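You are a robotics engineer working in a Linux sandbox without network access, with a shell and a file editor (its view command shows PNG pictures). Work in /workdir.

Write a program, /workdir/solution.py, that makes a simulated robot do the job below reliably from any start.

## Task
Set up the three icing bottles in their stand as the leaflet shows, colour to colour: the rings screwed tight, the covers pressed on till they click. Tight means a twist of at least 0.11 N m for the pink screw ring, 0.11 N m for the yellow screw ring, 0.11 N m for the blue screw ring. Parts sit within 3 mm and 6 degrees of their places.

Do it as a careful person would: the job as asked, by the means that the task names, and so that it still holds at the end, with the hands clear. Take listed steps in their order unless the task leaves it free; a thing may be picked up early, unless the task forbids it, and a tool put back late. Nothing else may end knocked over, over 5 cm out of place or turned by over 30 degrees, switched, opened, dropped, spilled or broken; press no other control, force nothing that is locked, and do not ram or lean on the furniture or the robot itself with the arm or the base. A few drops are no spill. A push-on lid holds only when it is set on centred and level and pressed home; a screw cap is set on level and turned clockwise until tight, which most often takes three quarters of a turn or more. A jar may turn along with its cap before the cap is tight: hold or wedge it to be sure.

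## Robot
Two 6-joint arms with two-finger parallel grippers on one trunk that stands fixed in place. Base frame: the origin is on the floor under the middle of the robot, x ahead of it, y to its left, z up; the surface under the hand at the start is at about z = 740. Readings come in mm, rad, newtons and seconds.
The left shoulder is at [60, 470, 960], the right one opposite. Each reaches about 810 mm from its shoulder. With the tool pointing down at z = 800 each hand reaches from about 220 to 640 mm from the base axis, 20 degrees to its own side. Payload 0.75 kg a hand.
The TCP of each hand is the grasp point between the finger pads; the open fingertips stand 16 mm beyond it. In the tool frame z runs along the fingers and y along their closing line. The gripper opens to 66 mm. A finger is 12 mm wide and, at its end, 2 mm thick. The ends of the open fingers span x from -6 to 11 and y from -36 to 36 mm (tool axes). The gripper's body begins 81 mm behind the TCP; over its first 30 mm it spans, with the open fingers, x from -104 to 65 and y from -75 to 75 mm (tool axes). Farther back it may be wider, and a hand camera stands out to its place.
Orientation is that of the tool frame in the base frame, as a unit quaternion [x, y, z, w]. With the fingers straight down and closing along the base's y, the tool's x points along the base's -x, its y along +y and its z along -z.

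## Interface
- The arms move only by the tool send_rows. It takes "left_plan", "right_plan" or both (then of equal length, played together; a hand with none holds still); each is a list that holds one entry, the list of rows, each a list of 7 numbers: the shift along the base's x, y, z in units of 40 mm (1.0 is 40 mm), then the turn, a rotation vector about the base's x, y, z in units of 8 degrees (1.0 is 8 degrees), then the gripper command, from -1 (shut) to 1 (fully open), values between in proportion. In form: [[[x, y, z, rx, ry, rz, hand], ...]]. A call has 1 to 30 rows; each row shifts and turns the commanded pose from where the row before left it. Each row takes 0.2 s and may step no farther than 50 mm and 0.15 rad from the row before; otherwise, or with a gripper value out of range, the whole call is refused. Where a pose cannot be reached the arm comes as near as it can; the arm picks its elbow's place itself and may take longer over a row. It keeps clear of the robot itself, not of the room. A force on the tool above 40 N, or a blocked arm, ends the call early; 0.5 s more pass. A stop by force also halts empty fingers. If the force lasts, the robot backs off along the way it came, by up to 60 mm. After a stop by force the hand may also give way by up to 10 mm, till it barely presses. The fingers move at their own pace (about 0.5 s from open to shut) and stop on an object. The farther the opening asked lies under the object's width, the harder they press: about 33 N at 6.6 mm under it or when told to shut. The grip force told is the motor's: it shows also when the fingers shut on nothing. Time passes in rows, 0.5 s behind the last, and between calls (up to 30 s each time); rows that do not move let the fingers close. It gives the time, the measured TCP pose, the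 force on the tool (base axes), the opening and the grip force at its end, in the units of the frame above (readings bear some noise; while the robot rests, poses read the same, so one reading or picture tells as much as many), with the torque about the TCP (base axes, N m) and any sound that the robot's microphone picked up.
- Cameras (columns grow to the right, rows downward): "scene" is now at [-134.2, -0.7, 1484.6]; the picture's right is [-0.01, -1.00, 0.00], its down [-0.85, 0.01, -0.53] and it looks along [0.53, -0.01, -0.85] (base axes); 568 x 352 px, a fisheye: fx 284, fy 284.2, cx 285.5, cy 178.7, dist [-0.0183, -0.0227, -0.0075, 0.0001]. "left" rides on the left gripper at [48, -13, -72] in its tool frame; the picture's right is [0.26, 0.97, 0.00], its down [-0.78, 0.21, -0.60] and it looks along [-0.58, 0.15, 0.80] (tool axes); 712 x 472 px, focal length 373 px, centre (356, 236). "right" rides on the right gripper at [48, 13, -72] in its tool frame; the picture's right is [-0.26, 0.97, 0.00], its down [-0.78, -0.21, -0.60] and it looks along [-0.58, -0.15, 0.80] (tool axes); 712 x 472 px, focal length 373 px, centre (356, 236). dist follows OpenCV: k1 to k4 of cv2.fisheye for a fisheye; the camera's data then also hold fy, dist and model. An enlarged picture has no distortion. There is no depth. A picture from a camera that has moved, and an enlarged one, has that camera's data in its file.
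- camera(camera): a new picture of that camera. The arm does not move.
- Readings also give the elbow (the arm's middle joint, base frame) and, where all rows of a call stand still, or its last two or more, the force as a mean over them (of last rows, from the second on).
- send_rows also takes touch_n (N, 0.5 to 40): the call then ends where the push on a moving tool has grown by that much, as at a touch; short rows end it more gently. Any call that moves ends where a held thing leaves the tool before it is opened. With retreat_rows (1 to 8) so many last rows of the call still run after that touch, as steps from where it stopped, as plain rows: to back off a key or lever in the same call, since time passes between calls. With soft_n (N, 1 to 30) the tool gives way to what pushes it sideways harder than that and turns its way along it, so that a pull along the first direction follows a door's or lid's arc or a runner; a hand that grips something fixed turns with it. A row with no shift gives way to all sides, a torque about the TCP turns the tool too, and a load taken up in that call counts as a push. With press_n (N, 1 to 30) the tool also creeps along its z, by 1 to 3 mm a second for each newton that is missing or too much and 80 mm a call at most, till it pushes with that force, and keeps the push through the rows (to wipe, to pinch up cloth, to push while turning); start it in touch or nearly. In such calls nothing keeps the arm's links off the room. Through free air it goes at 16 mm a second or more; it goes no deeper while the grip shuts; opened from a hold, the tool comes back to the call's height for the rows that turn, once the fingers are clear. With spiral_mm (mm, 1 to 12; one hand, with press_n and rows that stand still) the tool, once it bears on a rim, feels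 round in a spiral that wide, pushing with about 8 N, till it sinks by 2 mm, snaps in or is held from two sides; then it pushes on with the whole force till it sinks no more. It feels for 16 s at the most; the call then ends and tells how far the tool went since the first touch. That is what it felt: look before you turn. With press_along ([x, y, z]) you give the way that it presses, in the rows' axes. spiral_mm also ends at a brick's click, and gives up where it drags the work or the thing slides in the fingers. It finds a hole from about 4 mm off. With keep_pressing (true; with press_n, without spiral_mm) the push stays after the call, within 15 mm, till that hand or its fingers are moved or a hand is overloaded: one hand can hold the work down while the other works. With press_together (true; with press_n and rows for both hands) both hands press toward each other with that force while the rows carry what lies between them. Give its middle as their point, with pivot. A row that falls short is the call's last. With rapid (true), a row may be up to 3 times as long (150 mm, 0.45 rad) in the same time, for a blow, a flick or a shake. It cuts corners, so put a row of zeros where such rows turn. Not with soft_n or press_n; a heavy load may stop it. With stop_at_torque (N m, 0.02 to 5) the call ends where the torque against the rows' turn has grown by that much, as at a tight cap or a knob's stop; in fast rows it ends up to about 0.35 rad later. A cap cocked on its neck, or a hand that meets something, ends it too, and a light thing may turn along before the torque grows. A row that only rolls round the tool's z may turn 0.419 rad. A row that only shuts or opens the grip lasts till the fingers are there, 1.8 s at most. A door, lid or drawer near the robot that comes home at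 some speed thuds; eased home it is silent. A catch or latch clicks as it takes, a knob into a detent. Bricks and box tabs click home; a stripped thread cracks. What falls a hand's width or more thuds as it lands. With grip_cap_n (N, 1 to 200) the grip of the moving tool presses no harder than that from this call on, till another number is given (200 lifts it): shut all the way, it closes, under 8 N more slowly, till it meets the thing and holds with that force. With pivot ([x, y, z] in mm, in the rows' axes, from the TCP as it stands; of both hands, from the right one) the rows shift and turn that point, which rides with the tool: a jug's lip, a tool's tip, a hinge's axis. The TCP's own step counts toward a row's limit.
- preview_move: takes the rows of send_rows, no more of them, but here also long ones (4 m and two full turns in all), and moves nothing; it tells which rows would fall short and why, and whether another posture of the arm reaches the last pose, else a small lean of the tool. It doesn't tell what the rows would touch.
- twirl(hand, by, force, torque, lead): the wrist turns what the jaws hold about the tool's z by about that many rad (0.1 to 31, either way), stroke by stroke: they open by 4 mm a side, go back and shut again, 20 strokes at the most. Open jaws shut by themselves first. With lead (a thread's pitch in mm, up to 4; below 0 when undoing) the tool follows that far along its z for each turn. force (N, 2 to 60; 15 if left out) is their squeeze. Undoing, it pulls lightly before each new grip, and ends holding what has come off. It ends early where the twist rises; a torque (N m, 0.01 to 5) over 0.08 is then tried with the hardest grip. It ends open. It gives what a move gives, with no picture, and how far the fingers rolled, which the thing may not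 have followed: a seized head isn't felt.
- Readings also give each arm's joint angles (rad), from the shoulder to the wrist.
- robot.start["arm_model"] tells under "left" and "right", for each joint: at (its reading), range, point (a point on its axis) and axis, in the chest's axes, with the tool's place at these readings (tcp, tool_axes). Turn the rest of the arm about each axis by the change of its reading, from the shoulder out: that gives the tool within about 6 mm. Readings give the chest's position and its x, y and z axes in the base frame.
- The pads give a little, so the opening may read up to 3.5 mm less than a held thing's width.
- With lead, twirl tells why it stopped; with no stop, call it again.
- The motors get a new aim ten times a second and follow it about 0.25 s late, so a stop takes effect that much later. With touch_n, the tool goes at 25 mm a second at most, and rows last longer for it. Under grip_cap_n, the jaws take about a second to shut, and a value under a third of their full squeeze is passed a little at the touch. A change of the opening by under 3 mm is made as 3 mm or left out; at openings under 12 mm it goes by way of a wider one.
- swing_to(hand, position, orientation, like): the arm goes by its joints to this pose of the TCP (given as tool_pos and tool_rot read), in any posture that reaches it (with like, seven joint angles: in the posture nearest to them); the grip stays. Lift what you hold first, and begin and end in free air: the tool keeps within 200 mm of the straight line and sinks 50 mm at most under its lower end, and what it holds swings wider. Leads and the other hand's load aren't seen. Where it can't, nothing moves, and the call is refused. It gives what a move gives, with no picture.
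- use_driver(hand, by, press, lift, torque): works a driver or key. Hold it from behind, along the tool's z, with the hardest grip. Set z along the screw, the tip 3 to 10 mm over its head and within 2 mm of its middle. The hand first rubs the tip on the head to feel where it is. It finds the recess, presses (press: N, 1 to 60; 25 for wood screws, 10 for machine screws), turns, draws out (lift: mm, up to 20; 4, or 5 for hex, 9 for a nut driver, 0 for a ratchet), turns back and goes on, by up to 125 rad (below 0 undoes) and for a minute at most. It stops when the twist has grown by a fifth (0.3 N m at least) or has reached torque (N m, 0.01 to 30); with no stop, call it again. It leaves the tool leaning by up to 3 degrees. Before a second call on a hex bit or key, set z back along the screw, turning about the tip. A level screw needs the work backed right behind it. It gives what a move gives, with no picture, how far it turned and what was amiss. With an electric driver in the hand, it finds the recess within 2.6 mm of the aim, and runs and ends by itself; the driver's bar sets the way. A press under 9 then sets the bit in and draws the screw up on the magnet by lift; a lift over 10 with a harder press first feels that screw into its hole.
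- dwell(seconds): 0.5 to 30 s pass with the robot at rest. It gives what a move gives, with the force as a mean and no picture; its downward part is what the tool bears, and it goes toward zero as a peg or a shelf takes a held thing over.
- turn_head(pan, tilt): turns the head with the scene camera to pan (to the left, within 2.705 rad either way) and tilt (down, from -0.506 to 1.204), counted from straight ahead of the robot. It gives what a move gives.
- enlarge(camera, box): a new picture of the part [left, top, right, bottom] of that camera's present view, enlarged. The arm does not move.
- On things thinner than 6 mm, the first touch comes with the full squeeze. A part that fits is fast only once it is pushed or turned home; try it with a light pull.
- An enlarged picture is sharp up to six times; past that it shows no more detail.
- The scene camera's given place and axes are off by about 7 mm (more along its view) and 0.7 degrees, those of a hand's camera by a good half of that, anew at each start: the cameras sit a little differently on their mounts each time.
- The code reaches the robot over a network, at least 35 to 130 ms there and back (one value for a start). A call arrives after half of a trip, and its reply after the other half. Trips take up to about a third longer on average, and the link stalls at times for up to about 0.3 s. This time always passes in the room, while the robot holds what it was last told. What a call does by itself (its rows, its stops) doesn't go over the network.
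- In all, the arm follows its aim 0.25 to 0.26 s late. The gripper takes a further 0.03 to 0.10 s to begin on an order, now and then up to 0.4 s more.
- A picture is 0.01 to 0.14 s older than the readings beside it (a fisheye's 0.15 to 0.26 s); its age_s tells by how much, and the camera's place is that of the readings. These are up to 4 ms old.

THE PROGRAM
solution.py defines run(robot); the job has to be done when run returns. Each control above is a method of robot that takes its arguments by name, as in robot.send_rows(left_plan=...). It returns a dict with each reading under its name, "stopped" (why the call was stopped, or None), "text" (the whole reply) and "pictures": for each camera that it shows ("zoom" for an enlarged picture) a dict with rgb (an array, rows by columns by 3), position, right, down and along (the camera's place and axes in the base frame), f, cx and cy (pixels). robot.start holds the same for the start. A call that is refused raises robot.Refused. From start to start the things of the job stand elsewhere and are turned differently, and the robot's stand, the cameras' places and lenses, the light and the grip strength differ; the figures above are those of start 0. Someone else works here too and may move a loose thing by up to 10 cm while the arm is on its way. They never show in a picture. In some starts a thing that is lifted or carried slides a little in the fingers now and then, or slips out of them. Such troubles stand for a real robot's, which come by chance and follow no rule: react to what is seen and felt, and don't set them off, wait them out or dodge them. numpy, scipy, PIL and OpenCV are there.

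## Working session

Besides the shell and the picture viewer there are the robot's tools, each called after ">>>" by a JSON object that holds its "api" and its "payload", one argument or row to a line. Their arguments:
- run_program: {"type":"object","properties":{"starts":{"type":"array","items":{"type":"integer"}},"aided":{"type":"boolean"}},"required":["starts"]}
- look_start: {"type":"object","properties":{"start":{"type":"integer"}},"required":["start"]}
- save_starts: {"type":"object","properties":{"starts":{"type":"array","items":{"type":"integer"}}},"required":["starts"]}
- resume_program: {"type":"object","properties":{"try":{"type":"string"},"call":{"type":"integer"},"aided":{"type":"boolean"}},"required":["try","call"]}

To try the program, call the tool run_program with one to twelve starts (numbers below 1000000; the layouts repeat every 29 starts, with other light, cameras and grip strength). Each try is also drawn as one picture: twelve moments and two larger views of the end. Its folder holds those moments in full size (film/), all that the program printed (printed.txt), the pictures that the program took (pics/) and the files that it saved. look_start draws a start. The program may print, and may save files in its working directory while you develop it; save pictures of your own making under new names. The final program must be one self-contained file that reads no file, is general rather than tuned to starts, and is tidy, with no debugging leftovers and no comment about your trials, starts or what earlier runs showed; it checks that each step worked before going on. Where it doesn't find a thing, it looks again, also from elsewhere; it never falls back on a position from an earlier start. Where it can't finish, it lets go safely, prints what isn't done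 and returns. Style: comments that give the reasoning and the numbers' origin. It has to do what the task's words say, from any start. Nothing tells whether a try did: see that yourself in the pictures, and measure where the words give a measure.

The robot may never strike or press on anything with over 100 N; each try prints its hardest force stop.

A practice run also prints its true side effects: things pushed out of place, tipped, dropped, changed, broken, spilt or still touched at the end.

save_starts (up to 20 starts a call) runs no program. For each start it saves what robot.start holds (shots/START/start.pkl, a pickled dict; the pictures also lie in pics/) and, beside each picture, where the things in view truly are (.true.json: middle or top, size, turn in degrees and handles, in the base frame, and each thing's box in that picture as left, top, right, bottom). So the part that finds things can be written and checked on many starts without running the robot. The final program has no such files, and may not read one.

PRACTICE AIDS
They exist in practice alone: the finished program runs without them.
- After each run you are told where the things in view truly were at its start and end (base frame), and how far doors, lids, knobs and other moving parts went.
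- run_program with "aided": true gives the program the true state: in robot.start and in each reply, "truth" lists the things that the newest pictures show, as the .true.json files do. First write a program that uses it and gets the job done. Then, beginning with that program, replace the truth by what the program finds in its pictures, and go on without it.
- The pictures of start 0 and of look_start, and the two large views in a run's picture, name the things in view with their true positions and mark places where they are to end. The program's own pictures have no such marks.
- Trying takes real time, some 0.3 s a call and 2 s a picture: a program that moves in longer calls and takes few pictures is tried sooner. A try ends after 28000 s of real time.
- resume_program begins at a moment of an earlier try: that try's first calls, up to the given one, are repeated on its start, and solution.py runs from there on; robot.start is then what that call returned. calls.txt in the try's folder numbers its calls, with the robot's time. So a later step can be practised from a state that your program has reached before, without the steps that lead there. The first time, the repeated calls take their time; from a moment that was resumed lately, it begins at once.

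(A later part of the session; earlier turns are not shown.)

>>> {"api": "run_program", "payload": {
  "starts": [124,125,126,127,128,129,130,131,132,133,134,135]
}}

```text
start 124: the program ran to its end; ended at 1518 s after 918 calls; force stops 0; side effects: none; picture: runs/039_start124/film.png
truly, at the start (base frame, mm): bottle stand middle [527.0, 113.0, 760.0], turned -112.0 degrees; pink icing bottle middle [637.0, 387.0, 795.0], turned -98.0 degrees; silver nozzle middle [473.0, -243.0, 771.0], turned -90.0 degrees; yellow icing bottle middle [627.0, 318.0, 795.0], turned -98.0 degrees; white coupler middle [523.0, 403.0, 759.0], turned -98.0 degrees; gold nozzle middle [473.0, -103.0, 771.0], turned -90.0 degrees; blue icing bottle middle [647.0, 457.0, 795.0], turned -98.0 degrees; white coupler middle [514.0, 334.0, 759.0], turned -98.0 degrees; black nozzle middle [473.0, -173.0, 771.0], turned -90.0 degrees; pink screw ring middle [548.0, -103.0, 767.0], turned 90.0 degrees; pink nozzle cover middle [623.0, -173.0, 772.0], turned 90.0 degrees; yellow screw ring middle [548.0, -173.0, 767.0], turned 90.0 degrees; yellow nozzle cover middle [623.0, -243.0, 772.0], turned 90.0 degrees; blue screw ring middle [548.0, -243.0, 767.0], turned 90.0 degrees; blue nozzle cover middle [623.0, -103.0, 772.0], turned 90.0 degrees; nozzle board middle [548.0, -173.0, 747.0], turned -90.0 degrees
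truly, at the end (base frame, mm): bottle stand middle [531.0, 109.0, 760.0], turned -113.0 degrees; pink icing bottle middle [562.0, 182.0, 795.0], turned -113.0 degrees; yellow icing bottle middle [531.0, 109.0, 795.0], turned -113.0 degrees; blue icing bottle middle [499.0, 36.0, 795.0], turned 157.0 degrees; pink screw ring middle [562.0, 182.0, 838.0], turned 84.0 degrees; pink nozzle cover middle [562.0, 182.0, 862.0], turned 95.0 degrees; yellow screw ring middle [531.0, 109.0, 838.0], turned 84.0 degrees; yellow nozzle cover middle [531.0, 109.0, 862.0], turned 95.0 degrees; blue screw ring middle [499.0, 36.0, 838.0], turned 82.0 degrees; blue nozzle cover middle [499.0, 36.0, 862.0], turned 45.0 degrees; red tea towel middle [567.0, 646.0, 763.0], its own corners [[450.0, 716.0, 775.0], [475.0, 564.0, 793.0], [669.0, 574.0, 779.0], [686.0, 711.0, 756.0]], 21% lying open; blue washing tub middle [568.0, 642.0, 772.0], turned -90.0 degrees; bottle board middle [583.0, 395.0, 747.0], turned -98.0 degrees; teal t-shirt middle [629.0, -505.0, 775.0], its own corners (two of the hem, then the upper outer ends) [[710.0, -510.0, 742.0], [634.0, -528.0, 741.0], [613.0, -407.0, 741.0], [690.0, -578.0, 743.0]], the middle of its top edge [537.0, -453.0, 742.0], 17% lying open
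All three bottles are set up.

start 125: the program ran to its end; ended at 1539 s after 932 calls; force stops 0; side effects: none; picture: runs/039_start125/film.png
truly, at the start (base frame, mm): bottle stand middle [523.0, 135.0, 760.0], turned -84.0 degrees; pink icing bottle middle [627.0, 404.0, 795.0], turned -89.0 degrees; white coupler middle [511.0, 473.0, 759.0], turned -89.0 degrees; silver nozzle middle [473.0, -243.0, 771.0], turned -90.0 degrees; yellow icing bottle middle [628.0, 334.0, 795.0], turned -89.0 degrees; gold nozzle middle [473.0, -103.0, 771.0], turned -90.0 degrees; blue icing bottle middle [626.0, 474.0, 795.0], turned -89.0 degrees; black nozzle middle [473.0, -173.0, 771.0], turned -90.0 degrees; pink screw ring middle [548.0, -103.0, 767.0], turned 90.0 degrees; pink nozzle cover middle [623.0, -173.0, 772.0], turned 90.0 degrees; yellow screw ring middle [548.0, -173.0, 767.0], turned 90.0 degrees; yellow nozzle cover middle [623.0, -243.0, 772.0], turned 90.0 degrees; blue screw ring middle [548.0, -243.0, 767.0], turned 90.0 degrees; blue nozzle cover middle [623.0, -103.0, 772.0], turned 90.0 degrees; nozzle board middle [548.0, -173.0, 747.0], turned -90.0 degrees
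truly, at the end (base frame, mm): bottle stand middle [526.0, 130.0, 760.0], turned -84.0 degrees; pink icing bottle middle [517.0, 209.0, 795.0], turned -84.0 degrees; yellow icing bottle middle [526.0, 130.0, 795.0], turned -84.0 degrees; blue icing bottle middle [533.0, 51.0, 795.0], turned -174.0 degrees; pink screw ring middle [517.0, 209.0, 838.0], turned 113.0 degrees; pink nozzle cover middle [517.0, 209.0, 862.0], turned 124.0 degrees; yellow screw ring middle [526.0, 130.0, 838.0], turned 112.0 degrees; yellow nozzle cover middle [526.0, 130.0, 862.0], turned 124.0 degrees; blue screw ring middle [533.0, 51.0, 838.0], turned 111.0 degrees; blue nozzle cover middle [533.0, 51.0, 862.0], turned 61.0 degrees; bottle board middle [572.0, 403.0, 747.0], turned -89.0 degrees; red tea towel middle [567.0, 646.0, 763.0], its own corners [[450.0, 716.0, 775.0], [475.0, 564.0, 793.0], [669.0, 574.0, 779.0], [686.0, 711.0, 756.0]], 21% lying open; blue washing tub middle [568.0, 642.0, 772.0], turned -90.0 degrees; teal t-shirt middle [629.0, -505.0, 775.0], its own corners (two of the hem, then the upper outer ends) [[710.0, -510.0, 742.0], [634.0, -528.0, 741.0], [613.0, -407.0, 741.0], [690.0, -578.0, 743.0]], the middle of its top edge [537.0, -453.0, 742.0], 17% lying open
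All three bottles are set up.

start 126: the program ran to its end; ended at 1570 s after 912 calls; force stops 0; side effects: none; picture: runs/039_start126/film.png
truly, at the start (base frame, mm): bottle stand middle [520.0, 95.0, 760.0], turned -80.0 degrees; pink icing bottle middle [635.0, 400.0, 795.0], turned -95.0 degrees; silver nozzle middle [473.0, -243.0, 771.0], turned -90.0 degrees; yellow icing bottle middle [628.0, 330.0, 795.0], turned -95.0 degrees; gold nozzle middle [473.0, -103.0, 771.0], turned -90.0 degrees; blue icing bottle middle [641.0, 470.0, 795.0], turned -95.0 degrees; black nozzle middle [473.0, -173.0, 771.0], turned -90.0 degrees; pink screw ring middle [548.0, -103.0, 767.0], turned 90.0 degrees; pink nozzle cover middle [623.0, -173.0, 772.0], turned 90.0 degrees; yellow screw ring middle [548.0, -173.0, 767.0], turned 90.0 degrees; yellow nozzle cover middle [623.0, -243.0, 772.0], turned 90.0 degrees; blue screw ring middle [548.0, -243.0, 767.0], turned 90.0 degrees; blue nozzle cover middle [623.0, -103.0, 772.0], turned 90.0 degrees; nozzle board middle [548.0, -173.0, 747.0], turned -90.0 degrees
truly, at the end (base frame, mm): bottle stand middle [522.0, 88.0, 760.0], turned -82.0 degrees; pink icing bottle middle [510.0, 166.0, 795.0], turned -82.0 degrees; yellow icing bottle middle [522.0, 88.0, 795.0], turned -172.0 degrees; blue icing bottle middle [533.0, 9.0, 795.0], turned -172.0 degrees; pink screw ring middle [510.0, 166.0, 838.0], turned 115.0 degrees; pink nozzle cover middle [510.0, 166.0, 862.0], turned 126.0 degrees; yellow screw ring middle [522.0, 88.0, 838.0], turned 114.0 degrees; yellow nozzle cover middle [522.0, 88.0, 862.0], turned 124.0 degrees; blue screw ring middle [533.0, 9.0, 838.0],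 turned 113.0 degrees; blue nozzle cover middle [533.0, 9.0, 862.0], turned 75.0 degrees; red tea towel middle [567.0, 646.0, 763.0], its own corners [[450.0, 716.0, 775.0], [475.0, 564.0, 793.0], [669.0, 574.0, 779.0], [686.0, 711.0, 756.0]], 21% lying open; blue washing tub middle [568.0, 642.0, 772.0], turned -90.0 degrees; bottle board middle [580.0, 405.0, 747.0], turned -95.0 degrees; teal t-shirt middle [629.0, -505.0, 775.0], its own corners (two of the hem, then the upper outer ends) [[710.0, -510.0, 742.0], [634.0, -528.0, 741.0], [613.0, -407.0, 741.0], [690.0, -578.0, 743.0]], the middle of its top edge [537.0, -453.0, 742.0], 17% lying open
All three bottles are set up.

start 127: the program ran to its end; ended at 1500 s after 907 calls; force stops 0; side effects: none; picture: runs/039_start127/film.png
truly, at the start (base frame, mm): bottle stand middle [536.0, 99.0, 760.0], turned -94.0 degrees; silver nozzle middle [473.0, -243.0, 771.0], turned -90.0 degrees; yellow icing bottle middle [622.0, 354.0, 795.0], turned -93.0 degrees; gold nozzle middle [473.0, -103.0, 771.0], turned -90.0 degrees; black nozzle middle [473.0, -173.0, 771.0], turned -90.0 degrees; pink screw ring middle [548.0, -103.0, 767.0], turned 90.0 degrees; pink nozzle cover middle [623.0, -173.0, 772.0], turned 90.0 degrees; yellow screw ring middle [548.0, -173.0, 767.0], turned 90.0 degrees; yellow nozzle cover middle [623.0, -243.0, 772.0], turned 90.0 degrees; blue screw ring middle [548.0, -243.0, 767.0], turned 90.0 degrees; blue nozzle cover middle [623.0, -103.0, 772.0], turned 90.0 degrees; nozzle board middle [548.0, -173.0, 747.0], turned -90.0 degrees
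truly, at the end (base frame, mm): bottle stand middle [536.0, 89.0, 760.0], turned -94.0 degrees; pink icing bottle middle [541.0, 168.0, 795.0], turned -94.0 degrees; yellow icing bottle middle [536.0, 88.0, 795.0], turned -94.0 degrees; blue icing bottle middle [529.0, 9.0, 795.0], turned 176.0 degrees; pink screw ring middle [541.0, 168.0, 838.0], turned 103.0 degrees; pink nozzle cover middle [541.0, 168.0, 862.0], turned 127.0 degrees; yellow screw ring middle [536.0, 88.0, 838.0], turned 87.0 degrees; yellow nozzle cover middle [536.0, 88.0, 862.0], turned 114.0 degrees; blue screw ring middle [529.0, 9.0, 838.0], turned 101.0 degrees; blue nozzle cover middle [529.0, 9.0, 862.0], turned 64.0 degrees; bottle board middle [571.0, 427.0, 747.0], turned -93.0 degrees; red tea towel middle [567.0, 646.0, 763.0], its own corners [[450.0, 716.0, 775.0], [475.0, 564.0, 793.0], [669.0, 574.0, 779.0], [686.0, 711.0, 756.0]], 21% lying open; blue washing tub middle [568.0, 642.0, 772.0], turned -90.0 degrees; teal t-shirt middle [629.0, -505.0, 775.0], its own corners (two of the hem, then the upper outer ends) [[710.0, -509.0, 742.0], [634.0, -528.0, 741.0], [613.0, -406.0, 741.0], [690.0, -578.0, 743.0]], the middle of its top edge [537.0, -452.0, 742.0], 17% lying open
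All three bottles are set up.

start 128: the program ran to its end; ended at 1461 s after 851 calls; force stops 0; side effects: none; picture: runs/039_start128/film.png
truly, at the start (base frame, mm): bottle stand middle [543.0, 166.0, 760.0], turned -105.0 degrees; pink icing bottle middle [617.0, 428.0, 795.0], turned -91.0 degrees; silver nozzle middle [473.0, -243.0, 771.0], turned -90.0 degrees; yellow icing bottle middle [616.0, 358.0, 795.0], turned -91.0 degrees; gold nozzle middle [473.0, -103.0, 771.0], turned -90.0 degrees; blue icing bottle middle [619.0, 498.0, 795.0], turned -91.0 degrees; white coupler middle [501.0, 361.0, 759.0], turned -91.0 degrees; black nozzle middle [473.0, -173.0, 771.0], turned -90.0 degrees; pink screw ring middle [548.0, -103.0, 767.0], turned 90.0 degrees; pink nozzle cover middle [623.0, -173.0, 772.0], turned 90.0 degrees; yellow screw ring middle [548.0, -173.0, 767.0], turned 90.0 degrees; yellow nozzle cover middle [623.0, -243.0, 772.0], turned 90.0 degrees; blue screw ring middle [548.0, -243.0, 767.0], turned 90.0 degrees; blue nozzle cover middle [623.0, -103.0, 772.0], turned 90.0 degrees; nozzle board middle [548.0, -173.0, 747.0], turned -90.0 degrees; teal t-shirt middle [629.0, -505.0, 775.0], its own corners (two of the hem, then the upper outer ends) [[710.0, -510.0, 742.0], [634.0, -528.0, 741.0], [613.0, -407.0, 741.0], [690.0, -578.0, 743.0]], the middle of its top edge [537.0, -453.0, 742.0], 17% lying open
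truly, at the end (base frame, mm): bottle stand middle [545.0, 158.0, 760.0], turned -106.0 degrees; pink icing bottle middle [566.0, 235.0, 795.0], turned -106.0 degrees; yellow icing bottle middle [546.0, 158.0, 795.0], turned -105.0 degrees; blue icing bottle middle [524.0, 81.0, 795.0], turned 164.0 degrees; pink screw ring middle [566.0, 235.0, 838.0], turned 91.0 degrees; pink nozzle cover middle [566.0, 235.0, 862.0], turned 100.0 degrees; yellow screw ring middle [546.0, 158.0, 838.0], turned 91.0 degrees; yellow nozzle cover middle [546.0, 158.0, 862.0], turned 102.0 degrees; blue screw ring middle [524.0, 81.0, 838.0], turned 88.0 degrees; blue nozzle cover middle [524.0, 81.0, 862.0], turned 51.0 degrees; bottle board middle [562.0, 430.0, 747.0], turned -91.0 degrees; red tea towel middle [567.0, 646.0, 763.0], its own corners [[450.0, 716.0, 775.0], [475.0, 564.0, 793.0], [669.0, 574.0, 779.0], [686.0, 711.0, 756.0]], 21% lying open; blue washing tub middle [568.0, 642.0, 772.0], turned -90.0 degrees; teal t-shirt middle [629.0, -505.0, 775.0], its own corners (two of the hem, then the upper outer ends) [[710.0, -510.0, 742.0], [634.0, -528.0, 741.0], [613.0, -407.0, 741.0], [690.0, -578.0, 743.0]], the middle of its top edge [537.0, -453.0, 742.0], 17% lying open
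All three bottles are set up.

start 129: the program ran to its end; ended at 1498 s after 925 calls; force stops 0; side effects: none; picture: runs/039_start129/film.png
truly, at the start (base frame, mm): bottle stand middle [529.0, 116.0, 760.0], turned -77.0 degrees; pink icing bottle middle [624.0, 417.0, 795.0], turned -86.0 degrees; white coupler middle [505.0, 479.0, 759.0], turned -86.0 degrees; silver nozzle middle [473.0, -243.0, 771.0], turned -90.0 degrees; yellow icing bottle middle [629.0, 347.0, 795.0], turned -86.0 degrees; white coupler middle [510.0, 409.0, 759.0], turned -86.0 degrees; gold nozzle middle [473.0, -103.0, 771.0], turned -90.0 degrees; blue icing bottle middle [620.0, 487.0, 795.0], turned -86.0 degrees; black nozzle middle [473.0, -173.0, 771.0], turned -90.0 degrees; pink screw ring middle [548.0, -103.0, 767.0], turned 90.0 degrees; pink nozzle cover middle [623.0, -173.0, 772.0], turned 90.0 degrees; yellow screw ring middle [548.0, -173.0, 767.0], turned 90.0 degrees; yellow nozzle cover middle [623.0, -243.0, 772.0], turned 90.0 degrees; blue screw ring middle [548.0, -243.0, 767.0], turned 90.0 degrees; blue nozzle cover middle [623.0, -103.0, 772.0], turned 90.0 degrees; nozzle board middle [548.0, -173.0, 747.0], turned -90.0 degrees
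truly, at the end (base frame, mm): bottle stand middle [531.0, 106.0, 760.0], turned -78.0 degrees; pink icing bottle middle [513.0, 184.0, 795.0], turned -78.0 degrees; yellow icing bottle middle [531.0, 106.0, 795.0], turned -168.0 degrees; blue icing bottle middle [547.0, 28.0, 795.0], turned -168.0 degrees; pink screw ring middle [513.0, 184.0, 838.0], turned 120.0 degrees; pink nozzle cover middle [513.0, 184.0, 862.0], turned 130.0 degrees; yellow screw ring middle [531.0, 106.0, 838.0], turned 119.0 degrees; yellow nozzle cover middle [531.0, 106.0, 862.0], turned 130.0 degrees; blue screw ring middle [547.0, 28.0, 838.0], turned 117.0 degrees; blue nozzle cover middle [547.0, 28.0, 862.0], turned 80.0 degrees; bottle board middle [570.0, 414.0, 747.0], turned -86.0 degrees; red tea towel middle [567.0, 646.0, 763.0], its own corners [[450.0, 716.0, 775.0], [475.0, 564.0, 793.0], [669.0, 574.0, 779.0], [686.0, 711.0, 756.0]], 21% lying open; blue washing tub middle [568.0, 642.0, 772.0], turned -90.0 degrees; teal t-shirt middle [629.0, -505.0, 775.0], its own corners (two of the hem, then the upper outer ends) [[710.0, -510.0, 742.0], [634.0, -528.0, 741.0], [613.0, -407.0, 741.0], [690.0, -578.0, 743.0]], the middle of its top edge [537.0, -453.0, 742.0], 17% lying open
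All three bottles are set up.

start 130: the program ran to its end; ended at 1541 s after 904 calls; force stops 0; side effects: none; picture: runs/039_start130/film.png
truly, at the start (base frame, mm): bottle stand middle [539.0, 88.0, 760.0], turned -96.0 degrees; pink icing bottle middle [632.0, 419.0, 795.0], turned -85.0 degrees; silver nozzle middle [473.0, -243.0, 771.0], turned -90.0 degrees; yellow icing bottle middle [638.0, 350.0, 795.0], turned -85.0 degrees; gold nozzle middle [473.0, -103.0, 771.0], turned -90.0 degrees; blue icing bottle middle [626.0, 489.0, 795.0], turned -85.0 degrees; black nozzle middle [473.0, -173.0, 771.0], turned -90.0 degrees; pink screw ring middle [548.0, -103.0, 767.0], turned 90.0 degrees; pink nozzle cover middle [623.0, -173.0, 772.0], turned 90.0 degrees; yellow screw ring middle [548.0, -173.0, 767.0], turned 90.0 degrees; yellow nozzle cover middle [623.0, -243.0, 772.0], turned 90.0 degrees; blue screw ring middle [548.0, -243.0, 767.0], turned 90.0 degrees; blue nozzle cover middle [623.0, -103.0, 772.0], turned 90.0 degrees; nozzle board middle [548.0, -173.0, 747.0], turned -90.0 degrees
truly, at the end (base frame, mm): bottle stand middle [541.0, 82.0, 760.0], turned -97.0 degrees; pink icing bottle middle [550.0, 161.0, 795.0], turned -97.0 degrees; yellow icing bottle middle [541.0, 82.0, 795.0], turned -97.0 degrees; blue icing bottle middle [531.0, 3.0, 795.0], turned 173.0 degrees; pink screw ring middle [550.0, 161.0, 838.0], turned 99.0 degrees; pink nozzle cover middle [550.0, 161.0, 862.0], turned 110.0 degrees; yellow screw ring middle [541.0, 82.0, 838.0], turned 99.0 degrees; yellow nozzle cover middle [541.0, 82.0, 862.0], turned 109.0 degrees; blue screw ring middle [531.0, 3.0, 838.0], turned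 97.0 degrees; blue nozzle cover middle [531.0, 3.0, 862.0], turned 58.0 degrees; bottle board middle [577.0, 415.0, 747.0], turned -85.0 degrees; red tea towel middle [567.0, 646.0, 763.0], its own corners [[450.0, 716.0, 775.0], [475.0, 564.0, 793.0], [669.0, 574.0, 779.0], [686.0, 711.0, 756.0]], 21% lying open; blue washing tub middle [568.0, 642.0, 772.0], turned -90.0 degrees; teal t-shirt middle [629.0, -505.0, 775.0], its own corners (two of the hem, then the upper outer ends) [[710.0, -510.0, 742.0], [634.0, -528.0, 741.0], [613.0, -407.0, 741.0], [690.0, -578.0, 743.0]], the middle of its top edge [537.0, -453.0, 742.0], 17% lying open
All three bottles are set up.

start 131: the program ran to its end; ended at 1511 s after 942 calls; force stops 0; side effects: none; picture: runs/039_start131/film.png
truly, at the start (base frame, mm): bottle stand middle [519.0, 93.0, 760.0], turned -109.0 degrees; pink icing bottle middle [646.0, 422.0, 795.0], turned -84.0 degrees; silver nozzle middle [473.0, -243.0, 771.0], turned -90.0 degrees; yellow icing bottle middle [654.0, 352.0, 795.0], turned -84.0 degrees; gold nozzle middle [473.0, -103.0, 771.0], turned -90.0 degrees; blue icing bottle middle [639.0, 492.0, 795.0], turned -84.0 degrees; black nozzle middle [473.0, -173.0, 771.0], turned -90.0 degrees; pink screw ring middle [548.0, -103.0, 767.0], turned 90.0 degrees; pink nozzle cover middle [623.0, -173.0, 772.0], turned 90.0 degrees; yellow screw ring middle [548.0, -173.0, 767.0], turned 90.0 degrees; yellow nozzle cover middle [623.0, -243.0, 772.0], turned 90.0 degrees; blue screw ring middle [548.0, -243.0, 767.0], turned 90.0 degrees; blue nozzle cover middle [623.0, -103.0, 772.0], turned 90.0 degrees; nozzle board middle [548.0, -173.0, 747.0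], turned -90.0 degrees
truly, at the end (base frame, mm): bottle stand middle [522.0, 89.0, 760.0], turned -108.0 degrees; pink icing bottle middle [547.0, 164.0, 795.0], turned -108.0 degrees; yellow icing bottle middle [522.0, 89.0, 795.0], turned -109.0 degrees; blue icing bottle middle [496.0, 13.0, 795.0], turned 161.0 degrees; pink screw ring middle [547.0, 164.0, 838.0], turned 90.0 degrees; pink nozzle cover middle [547.0, 164.0, 862.0], turned 99.0 degrees; yellow screw ring middle [522.0, 89.0, 838.0], turned 88.0 degrees; yellow nozzle cover middle [522.0, 89.0, 862.0], turned 99.0 degrees; blue screw ring middle [496.0, 13.0, 838.0], turned 97.0 degrees; blue nozzle cover middle [496.0, 13.0, 862.0], turned 48.0 degrees; red tea towel middle [567.0, 646.0, 763.0], its own corners [[450.0, 716.0, 775.0], [475.0, 564.0, 793.0], [669.0, 574.0, 779.0], [686.0, 711.0, 756.0]], 21% lying open; blue washing tub middle [568.0, 642.0, 772.0], turned -90.0 degrees; teal t-shirt middle [629.0, -505.0, 775.0], its own corners (two of the hem, then the upper outer ends) [[710.0, -509.0, 742.0], [634.0, -528.0, 741.0], [613.0, -406.0, 741.0], [690.0, -578.0, 743.0]], the middle of its top edge [537.0, -452.0, 742.0], 17% lying open; bottle board middle [592.0, 416.0, 747.0], turned -84.0 degrees
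All three bottles are set up.

start 132: the program ran to its end; ended at 1496 s after 931 calls; force stops 0; side effects: none; picture: runs/039_start132/film.png
truly, at the start (base frame, mm): bottle stand middle [527.0, 130.0, 760.0], turned -86.0 degrees; pink icing bottle middle [633.0, 420.0, 795.0], turned -83.0 degrees; silver nozzle middle [473.0, -243.0, 771.0], turned -90.0 degrees; yellow icing bottle middle [641.0, 350.0, 795.0], turned -83.0 degrees; gold nozzle middle [473.0, -103.0, 771.0], turned -90.0 degrees; blue icing bottle middle [624.0, 489.0, 795.0], turned -83.0 degrees; black nozzle middle [473.0, -173.0, 771.0], turned -90.0 degrees; pink screw ring middle [548.0, -103.0, 767.0], turned 90.0 degrees; pink nozzle cover middle [623.0, -173.0, 772.0], turned 90.0 degrees; yellow screw ring middle [548.0, -173.0, 767.0], turned 90.0 degrees; yellow nozzle cover middle [623.0, -243.0, 772.0], turned 90.0 degrees; blue screw ring middle [548.0, -243.0, 767.0], turned 90.0 degrees; blue nozzle cover middle [623.0, -103.0, 772.0], turned 90.0 degrees; nozzle board middle [548.0, -173.0, 747.0], turned -90.0 degrees
truly, at the end (base frame, mm): bottle stand middle [528.0, 121.0, 760.0], turned -87.0 degrees; pink icing bottle middle [523.0, 200.0, 795.0], turned -87.0 degrees; yellow icing bottle middle [528.0, 121.0, 795.0], turned -87.0 degrees; blue icing bottle middle [532.0, 42.0, 795.0], turned -177.0 degrees; pink screw ring middle [523.0, 200.0, 838.0], turned 110.0 degrees; pink nozzle cover middle [523.0, 200.0, 862.0], turned 121.0 degrees; yellow screw ring middle [528.0, 121.0, 838.0], turned 110.0 degrees; yellow nozzle cover middle [528.0, 121.0, 862.0], turned 120.0 degrees; blue screw ring middle [532.0, 42.0, 838.0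], turned 108.0 degrees; blue nozzle cover middle [532.0, 42.0, 862.0], turned 98.0 degrees; red tea towel middle [567.0, 646.0, 763.0], its own corners [[450.0, 716.0, 775.0], [475.0, 564.0, 793.0], [669.0, 574.0, 779.0], [686.0, 711.0, 756.0]], 21% lying open; bottle board middle [577.0, 413.0, 747.0], turned -83.0 degrees; blue washing tub middle [568.0, 642.0, 772.0], turned -90.0 degrees; teal t-shirt middle [629.0, -505.0, 775.0], its own corners (two of the hem, then the upper outer ends) [[710.0, -509.0, 742.0], [634.0, -528.0, 741.0], [613.0, -406.0, 741.0], [690.0, -578.0, 743.0]], the middle of its top edge [537.0, -452.0, 742.0], 17% lying open
All three bottles are set up.

start 133: the program ran to its end; ended at 1467 s after 869 calls; force stops 0; side effects: none; picture: runs/039_start133/film.png
truly, at the start (base frame, mm): bottle stand middle [536.0, 107.0, 760.0], turned -87.0 degrees; pink icing bottle middle [606.0, 401.0, 795.0], turned -98.0 degrees; white coupler middle [501.0, 486.0, 759.0], turned -98.0 degrees; silver nozzle middle [473.0, -243.0, 771.0], turned -90.0 degrees; yellow icing bottle middle [596.0, 331.0, 795.0], turned -98.0 degrees; gold nozzle middle [473.0, -103.0, 771.0], turned -90.0 degrees; blue icing bottle middle [615.0, 470.0, 795.0], turned -98.0 degrees; black nozzle middle [473.0, -173.0, 771.0], turned -90.0 degrees; pink screw ring middle [548.0, -103.0, 767.0], turned 90.0 degrees; pink nozzle cover middle [623.0, -173.0, 772.0], turned 90.0 degrees; yellow screw ring middle [548.0, -173.0, 767.0], turned 90.0 degrees; yellow nozzle cover middle [623.0, -243.0, 772.0], turned 90.0 degrees; blue screw ring middle [548.0, -243.0, 767.0], turned 90.0 degrees; blue nozzle cover middle [623.0, -103.0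, 772.0], turned 90.0 degrees; nozzle board middle [548.0, -173.0, 747.0], turned -90.0 degrees
truly, at the end (base frame, mm): bottle stand middle [536.0, 100.0, 760.0], turned -88.0 degrees; pink icing bottle middle [532.0, 179.0, 795.0], turned -88.0 degrees; yellow icing bottle middle [535.0, 100.0, 795.0], turned -88.0 degrees; blue icing bottle middle [539.0, 20.0, 795.0], turned -178.0 degrees; pink screw ring middle [532.0, 179.0, 838.0], turned 109.0 degrees; pink nozzle cover middle [532.0, 179.0, 862.0], turned 120.0 degrees; yellow screw ring middle [535.0, 100.0, 838.0], turned 109.0 degrees; yellow nozzle cover middle [535.0, 100.0, 862.0], turned 120.0 degrees; blue screw ring middle [539.0, 20.0, 838.0], turned 107.0 degrees; blue nozzle cover middle [539.0, 20.0, 862.0], turned 69.0 degrees; bottle board middle [551.0, 408.0, 747.0], turned -98.0 degrees; red tea towel middle [567.0, 646.0, 763.0], its own corners [[450.0, 716.0, 775.0], [475.0, 564.0, 793.0], [669.0, 574.0, 779.0], [686.0, 711.0, 756.0]], 21% lying open; blue washing tub middle [568.0, 642.0, 772.0], turned -90.0 degrees; teal t-shirt middle [629.0, -505.0, 775.0], its own corners (two of the hem, then the upper outer ends) [[710.0, -510.0, 742.0], [634.0, -528.0, 741.0], [613.0, -407.0, 741.0], [690.0, -578.0, 743.0]], the middle of its top edge [537.0, -453.0, 742.0], 17% lying open
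All three bottles are set up.

start 134: the program ran to its end; ended at 1574 s after 959 calls; force stops 0; side effects: none; picture: runs/039_start134/film.png
truly, at the start (base frame, mm): bottle stand middle [541.0, 130.0, 760.0], turned -91.0 degrees; pink icing bottle middle [636.0, 422.0, 795.0], turned -89.0 degrees; silver nozzle middle [473.0, -243.0, 771.0], turned -90.0 degrees; yellow icing bottle middle [637.0, 352.0, 795.0], turned -89.0 degrees; gold nozzle middle [473.0, -103.0, 771.0], turned -90.0 degrees; blue icing bottle middle [635.0, 492.0, 795.0], turned -89.0 degrees; black nozzle middle [473.0, -173.0, 771.0], turned -90.0 degrees; pink screw ring middle [548.0, -103.0, 767.0], turned 90.0 degrees; pink nozzle cover middle [623.0, -173.0, 772.0], turned 90.0 degrees; yellow screw ring middle [548.0, -173.0, 767.0], turned 90.0 degrees; yellow nozzle cover middle [623.0, -243.0, 772.0], turned 90.0 degrees; blue screw ring middle [548.0, -243.0, 767.0], turned 90.0 degrees; blue nozzle cover middle [623.0, -103.0, 772.0], turned 90.0 degrees; nozzle board middle [548.0, -173.0, 747.0], turned -90.0 degrees; teal t-shirt middle [629.0, -505.0, 775.0], its own corners (two of the hem, then the upper outer ends) [[710.0, -510.0, 742.0], [634.0, -528.0, 741.0], [613.0, -407.0, 741.0], [690.0, -578.0, 743.0]], the middle of its top edge [537.0, -453.0, 742.0], 17% lying open
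truly, at the end (base frame, mm): bottle stand middle [544.0, 122.0, 760.0], turned -91.0 degrees; pink icing bottle middle [545.0, 202.0, 795.0], turned -91.0 degrees; yellow icing bottle middle [543.0, 122.0, 795.0], turned -92.0 degrees; blue icing bottle middle [541.0, 42.0, 795.0], turned 179.0 degrees; pink screw ring middle [545.0, 202.0, 838.0], turned 100.0 degrees; pink nozzle cover middle [545.0, 202.0, 862.0], turned 116.0 degrees; yellow screw ring middle [543.0, 122.0, 838.0], turned 105.0 degrees; yellow nozzle cover middle [543.0, 122.0, 862.0], turned 116.0 degrees; blue screw ring middle [541.0, 42.0, 838.0], turned 105.0 degrees; blue nozzle cover middle [541.0, 42.0, 862.0], turned 65.0 degrees; red tea towel middle [567.0, 646.0, 763.0], its own corners [[450.0, 716.0, 775.0], [475.0, 564.0, 793.0], [669.0, 574.0, 779.0], [686.0, 711.0, 756.0]], 21% lying open; bottle board middle [581.0, 422.0, 747.0], turned -89.0 degrees; blue washing tub middle [568.0, 642.0, 772.0], turned -90.0 degrees; teal t-shirt middle [629.0, -505.0, 775.0], its own corners (two of the hem, then the upper outer ends) [[710.0, -510.0, 742.0], [634.0, -528.0, 741.0], [613.0, -407.0, 741.0], [690.0, -578.0, 743.0]], the middle of its top edge [537.0, -453.0, 742.0], 17% lying open
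All three bottles are set up.

start 135: the program ran to its end; ended at 1501 s after 893 calls; force stops 0; side effects: none; picture: runs/039_start135/film.png
truly, at the start (base frame, mm): bottle stand middle [544.0, 136.0, 760.0], turned -101.0 degrees; pink icing bottle middle [625.0, 418.0, 795.0], turned -94.0 degrees; white coupler middle [515.0, 495.0, 759.0], turned -94.0 degrees; silver nozzle middle [473.0, -243.0, 771.0], turned -90.0 degrees; yellow icing bottle middle [621.0, 348.0, 795.0], turned -94.0 degrees; gold nozzle middle [473.0, -103.0, 771.0], turned -90.0 degrees; blue icing bottle middle [630.0, 488.0, 795.0], turned -94.0 degrees; black nozzle middle [473.0, -173.0, 771.0], turned -90.0 degrees; pink screw ring middle [548.0, -103.0, 767.0], turned 90.0 degrees; pink nozzle cover middle [623.0, -173.0, 772.0], turned 90.0 degrees; yellow screw ring middle [548.0, -173.0, 767.0], turned 90.0 degrees; yellow nozzle cover middle [623.0, -243.0, 772.0], turned 90.0 degrees; blue screw ring middle [548.0, -243.0, 767.0], turned 90.0 degrees; blue nozzle cover middle [623.0, -103.0, 772.0], turned 90.0 degrees; nozzle board middle [548.0, -173.0, 747.0], turned -90.0 degrees; teal t-shirt middle [629.0, -505.0, 775.0], its own corners (two of the hem, then the upper outer ends) [[710.0, -510.0, 742.0], [634.0, -528.0, 741.0], [613.0, -407.0, 741.0], [690.0, -578.0, 743.0]], the middle of its top edge [537.0, -453.0, 742.0], 17% lying open
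truly, at the end (base frame, mm): bottle stand middle [545.0, 126.0, 760.0], turned -101.0 degrees; pink icing bottle middle [561.0, 204.0, 795.0], turned -101.0 degrees; yellow icing bottle middle [546.0, 126.0, 795.0], turned -102.0 degrees; blue icing bottle middle [529.0, 48.0, 795.0], turned 169.0 degrees; pink screw ring middle [561.0, 204.0, 838.0], turned 96.0 degrees; pink nozzle cover middle [561.0, 204.0, 862.0], turned 106.0 degrees; yellow screw ring middle [546.0, 126.0, 838.0], turned 95.0 degrees; yellow nozzle cover middle [546.0, 126.0, 862.0], turned 107.0 degrees; blue screw ring middle [529.0, 48.0, 838.0], turned 93.0 degrees; blue nozzle cover middle [529.0, 48.0, 862.0], turned 56.0 degrees; bottle board middle [570.0, 421.0, 747.0], turned -94.0 degrees; red tea towel middle [567.0, 646.0, 763.0], its own corners [[450.0, 716.0, 775.0], [475.0, 564.0, 793.0], [669.0, 574.0, 779.0], [686.0, 711.0, 756.0]], 21% lying open; blue washing tub middle [568.0, 642.0, 772.0], turned -90.0 degrees; teal t-shirt middle [629.0, -505.0, 775.0], its own corners (two of the hem, then the upper outer ends) [[710.0, -510.0, 742.0], [634.0, -528.0, 741.0], [613.0, -407.0, 741.0], [690.0, -578.0, 743.0]], the middle of its top edge [537.0, -453.0, 742.0], 17% lying open
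All three bottles are set up.
```

```bash
cd /workdir && ls runs/039_start127 && head -c 1500 runs/039_start127/calls.txt && echo ... && cat runs/039_start127/printed.txt | head && ls runs/039_start127/pics | wc -l && cat tmp/r1.py
```

```text
calls.txt
film
film.png
pics
printed.txt
solution.py
1 1.3 s turn_head
2 1.4 s camera
3 2.2 s swing_to
4 7.6 s send_rows
5 8.5 s send_rows
6 8.6 s camera
7 9.7 s send_rows
8 9.7 s camera
9 14.6 s send_rows
10 15.4 s swing_to
11 20.0 s send_rows
12 21.0 s send_rows
13 21.1 s camera
14 22.1 s send_rows
15 22.2 s camera
16 27.0 s send_rows
17 27.1 s enlarge
18 27.2 s enlarge
19 27.3 s enlarge
20 27.4 s enlarge
21 27.4 s enlarge
22 27.5 s enlarge
23 27.6 s enlarge
24 27.7 s enlarge
25 27.8 s enlarge
26 27.8 s enlarge
27 39.9 s send_rows
28 40.0 s camera
29 43.5 s send_rows
30 43.5 s camera
31 48.7 s send_rows
32 48.7 s camera
33 52.4 s send_rows
34 52.5 s camera
35 56.4 s send_rows
36 56.5 s camera
37 60.6 s send_rows
38 60.6 s camera
39 67.1 s send_rows
40 71.3 s send_rows
41 71.4 s camera
42 75.3 s send_rows
43 75.3 s camera
44 81.3 s send_rows
45 81.4 s camera
46 85.4 s send_rows
47 85.5 s camera
48 89.5 s send_rows
49 89.5 s camera
50 95.1 s send_rows
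51 95.2 s enlarge
52 95.2 s enlarge
53 95.3 s enlarge
54 95.4 s enlarge
55 95.5 s enlarge
56 95.6 s enlarge
57 95.7 s enlarge
58 95.7 s enlarge
59 95.8 s enlarge
60 95.9 s enlarge
61 101.7 s send_rows
62 101.7 s camera
63 105.8 s send_rows
64 107.0 s send_rows
65 108.2 s send_rows
66 109.3 s send_rows
67 110.5 s send_rows
68 111.7 s send_rows
69 112.9 s send_rows
70 114.1 s send_rows
71 114.1 s camera
72 115.7 s send_rows
73 118.1 s send_rows
74 120.3 s send_rows
75 120.4 s camera
76 125.6 s send_rows
77 125.6 s camera
78 128.4 s send_rows
79 129.6 s send_rows
80 130.8 s send_rows...
All three bottles are set up.
442
# brief report of a batch: troubles, sounds, twists
import sys,glob,re,pickle,collections,numpy as np
for d in sorted(glob.glob('runs/'+sys.argv[1]+'*')):
    s,c=pickle.load(open(d+'/calls.pkl','rb')); L=open(d+'/log.txt').read()
    heard=collections.Counter(r.get('heard') for n,k,r in c if r.get('heard'))
    F=max(np.linalg.norm(r[h+'_force']) for n,k,r in c for h in('left','right') if h+'_force' in r)
    tw=[max(float(x) for x in re.findall(r'twist (-?[\d.]+)',p) or [0]) for p in L.split('STEP ')[1:] if 'screwed' in p.split('\n')[0]]
    lined=collections.Counter(re.findall(r'LINED (\w+ ?\w*) \(',L))
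    slips=[i+1 for i,(n,k,r) in enumerate(c) if 'left the tool' in str(r.get('stopped'))]
    print(d[9:],{k[:14]:v for k,v in heard.items()},'F%.0f'%F,tw,{k:v for k,v in lined.items() if v>(3 if k=='coupler' else 1)},'SLIP %s'%slips if slips else '')
```

View /workdir/runs/039_start127/film.png

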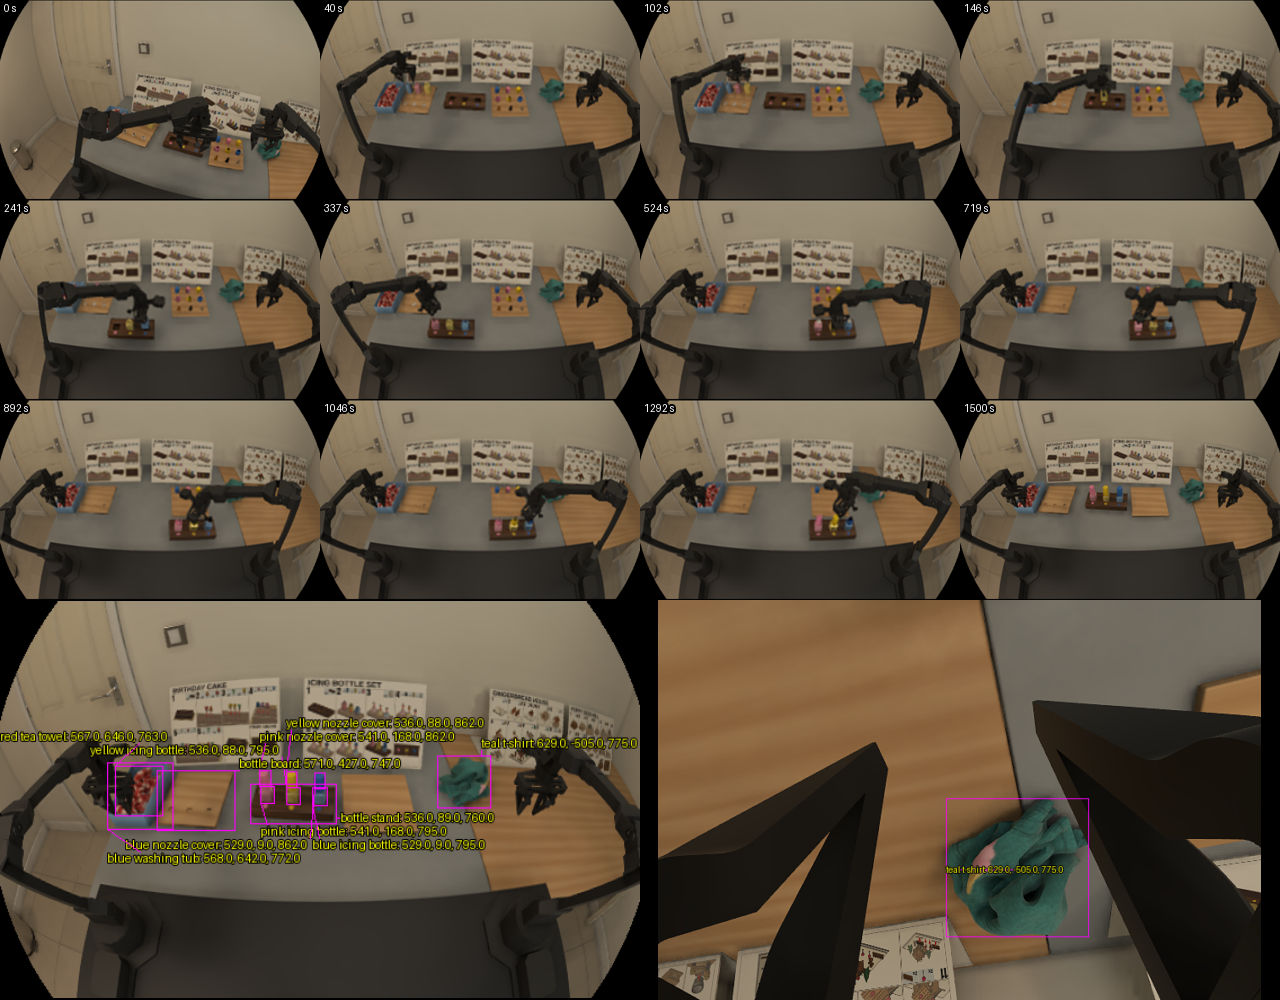

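```bash
cd /workdir && cat runs/039_start1*/calls.txt | awk '{$1="";$2="";print}' | sort | uniq -c | sort -rn | head -20; python3 - <<'E'
import glob
for d in sorted(glob.glob('runs/039_*')):
    L=[l.split() for l in open(d+'/calls.txt')]
    g=[(int(l[0]),round(float(l[1]))) for i,l in enumerate(L) if l[3]=='enlarge' and L[i-1][3]!='enlarge']
    print(d[9:],len(L),g)
E
```

```text
   7703   s send_rows
   1785   s camera
    890   s enlarge
    553   s swing_to
     12   s turn_head
start124 918 [(17, 26), (51, 94), (97, 160), (300, 469), (329, 510), (856, 1425), (886, 1469)]
start125 932 [(17, 28), (51, 95), (90, 148), (291, 463), (320, 504), (350, 549), (871, 1445), (901, 1490)]
start126 912 [(17, 29), (53, 105), (94, 163), (294, 482), (323, 526), (851, 1475), (881, 1521)]
start127 907 [(17, 27), (51, 95), (99, 159), (292, 456), (322, 498), (844, 1407), (874, 1450)]
start128 851 [(17, 28), (51, 97), (92, 153), (273, 440), (302, 481), (788, 1362), (818, 1409)]
start129 925 [(17, 26), (53, 97), (92, 150), (279, 434), (308, 474), (863, 1405), (893, 1449)]
start130 904 [(17, 28), (53, 103), (92, 157), (289, 471), (318, 513), (842, 1448), (872, 1492)]
start131 942 [(17, 26), (51, 95), (99, 157), (292, 444), (331, 498), (360, 537), (648, 1048), (882, 1422), (912, 1465)]
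start132 931 [(17, 27), (51, 93), (91, 150), (294, 456), (322, 495), (816, 1333), (871, 1407), (900, 1449)]
start133 869 [(17, 28), (51, 94), (106, 167), (284, 450), (314, 491), (808, 1374), (838, 1419)]
start134 959 [(17, 27), (53, 101), (106, 172), (293, 463), (322, 504), (456, 714), (896, 1478), (926, 1522)]
start135 893 [(17, 27), (53, 99), (92, 152), (281, 446), (310, 488), (831, 1406), (861, 1450)]
```

```bash
cd /workdir && ls runs/039_start125/pics | sed -n '1,12p' | tr '\n' ' '; echo; for x in "125 335 352" "131 318 364" "131 630 650" "132 796 818" "134 440 458"; do set -- $x; echo "== $1"; sed -n "$2,$3p" runs/039_start$1/calls.txt | awk '{printf "%s:%s(%s) ",$1,substr($4,1,4),$2}'; echo; done
```

```text
000_left.json 000_left.png 000_right.json 000_right.png 000_scene.json 000_scene.png 002_scene.json 002_scene.png 007_left.json 007_left.png 009_left.json 009_left.png 
== 125
335:send(520.9) 336:send(522.1) 337:came(522.2) 338:send(523.9) 339:send(529.8) 340:came(529.9) 341:swin(531.0) 342:send(532.4) 343:send(533.2) 344:send(537.2) 345:came(537.3) 346:send(542.3) 347:came(542.4) 348:swin(543.5) 349:send(549.0) 350:enla(549.1) 351:enla(549.2) 352:enla(549.3) 
== 131
318:send(476.3) 319:send(477.5) 320:send(478.6) 321:send(479.8) 322:send(480.9) 323:came(481.0) 324:send(485.0) 325:send(486.3) 326:send(487.2) 327:swin(488.0) 328:send(490.8) 329:came(490.8) 330:send(497.4) 331:enla(497.5) 332:enla(497.5) 333:enla(497.6) 334:enla(497.6) 335:enla(497.7) 336:enla(497.7) 337:enla(497.8) 338:enla(497.8) 339:enla(497.9) 340:enla(497.9) 341:send(504.2) 342:came(504.2) 343:send(509.0) 344:send(510.2) 345:send(511.3) 346:send(512.5) 347:send(513.6) 348:send(514.8) 349:send(515.9) 350:came(516.0) 351:send(517.2) 352:send(523.1) 353:came(523.2) 354:swin(524.2) 355:send(525.5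) 356:send(526.5) 357:send(530.4) 358:came(530.5) 359:send(537.3) 360:enla(537.3) 361:enla(537.4) 362:enla(537.4) 363:enla(537.5) 364:enla(537.5) 
== 131
630:send(1023.2) 631:send(1024.0) 632:send(1024.7) 633:send(1025.5) 634:send(1026.2) 635:send(1027.0) 636:send(1027.7) 637:send(1028.5) 638:swin(1029.3) 639:send(1030.2) 640:send(1031.0) 641:send(1031.7) 642:send(1035.5) 643:came(1035.5) 644:send(1040.7) 645:came(1040.8) 646:swin(1041.6) 647:send(1047.8) 648:enla(1047.8) 649:enla(1047.9) 650:enla(1047.9) 
== 132
796:came(1300.6) 797:send(1303.3) 798:came(1303.3) 799:send(1306.5) 800:send(1307.6) 801:send(1308.8) 802:send(1310.0) 803:send(1311.1) 804:send(1312.3) 805:send(1313.4) 806:send(1314.4) 807:send(1315.3) 808:send(1316.3) 809:send(1317.3) 810:swin(1318.0) 811:send(1320.6) 812:send(1325.4) 813:came(1325.5) 814:swin(1326.3) 815:send(1332.7) 816:enla(1332.8) 817:enla(1332.8) 818:enla(1332.9) 
== 134
440:send(684.5) 441:send(685.6) 442:send(686.9) 443:send(688.1) 444:send(689.3) 445:came(689.4) 446:send(694.0) 447:send(695.3) 448:send(696.3) 449:swin(697.2) 450:send(700.8) 451:came(700.9) 452:send(706.6) 453:came(706.7) 454:swin(707.7) 455:send(714.1) 456:enla(714.2) 457:enla(714.3) 458:enla(714.4) 
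```

```bash
cd /workdir && for s in 125 131 132 134; do ls runs/039_start$s/pics | grep png | grep -v zoom | awk -F_ '{print $1"_"$2}' | tr '\n' ' ' | cut -c1-10 >/dev/null; done; python3 - <<'E'
import glob,os,cv2,numpy as np
def pics(s):
    L=[l.split() for l in open(f'runs/039_start{s}/calls.txt')]
    cam=[int(l[0]) for l in L if l[3] in('camera','enlarge')]
    F=sorted(f for f in glob.glob(f'runs/039_start{s}/pics/*.png') if not os.path.basename(f).startswith('000'))
    print(s,len(cam),len(F),[os.path.basename(f) for f in F[:4]],cam[:4],os.path.basename(F[-1]),cam[-1])
    return dict(zip(cam,F))
rows=[]
for s,cs in((125,(340,345,347)),(131,(353,358,370)),(131,(623,643,645)),(132,(796,798,813)),(134,(445,451,453))):
    P=pics(s); r=[]
    for c in cs:
        k=min(P,key=lambda k:abs(k-c)); im=cv2.resize(cv2.imread(P[k]),(474,314)); cv2.putText(im,f'{s}:{k}',(5,20),0,0.7,(255,255,255),2); r.append(im)
    rows.append(np.hstack(r))
cv2.imwrite('tmp/m.png',np.vstack(rows))
E
```

```text
125 230 230 ['002_scene.png', '007_left.png', '009_left.png', '016_right.png'] [2, 6, 8, 13] 990_left.png 929
131 242 242 ['002_scene.png', '007_left.png', '009_left.png', '016_right.png'] [2, 6, 8, 13] 995_left.png 939
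131 242 242 ['002_scene.png', '007_left.png', '009_left.png', '016_right.png'] [2, 6, 8, 13] 995_left.png 939
132 230 230 ['002_scene.png', '007_left.png', '009_left.png', '016_right.png'] [2, 6, 8, 13] 988_left.png 928
134 235 235 ['002_scene.png', '007_left.png', '009_left.png', '016_right.png'] [2, 6, 8, 13] 998_left.png 956
```

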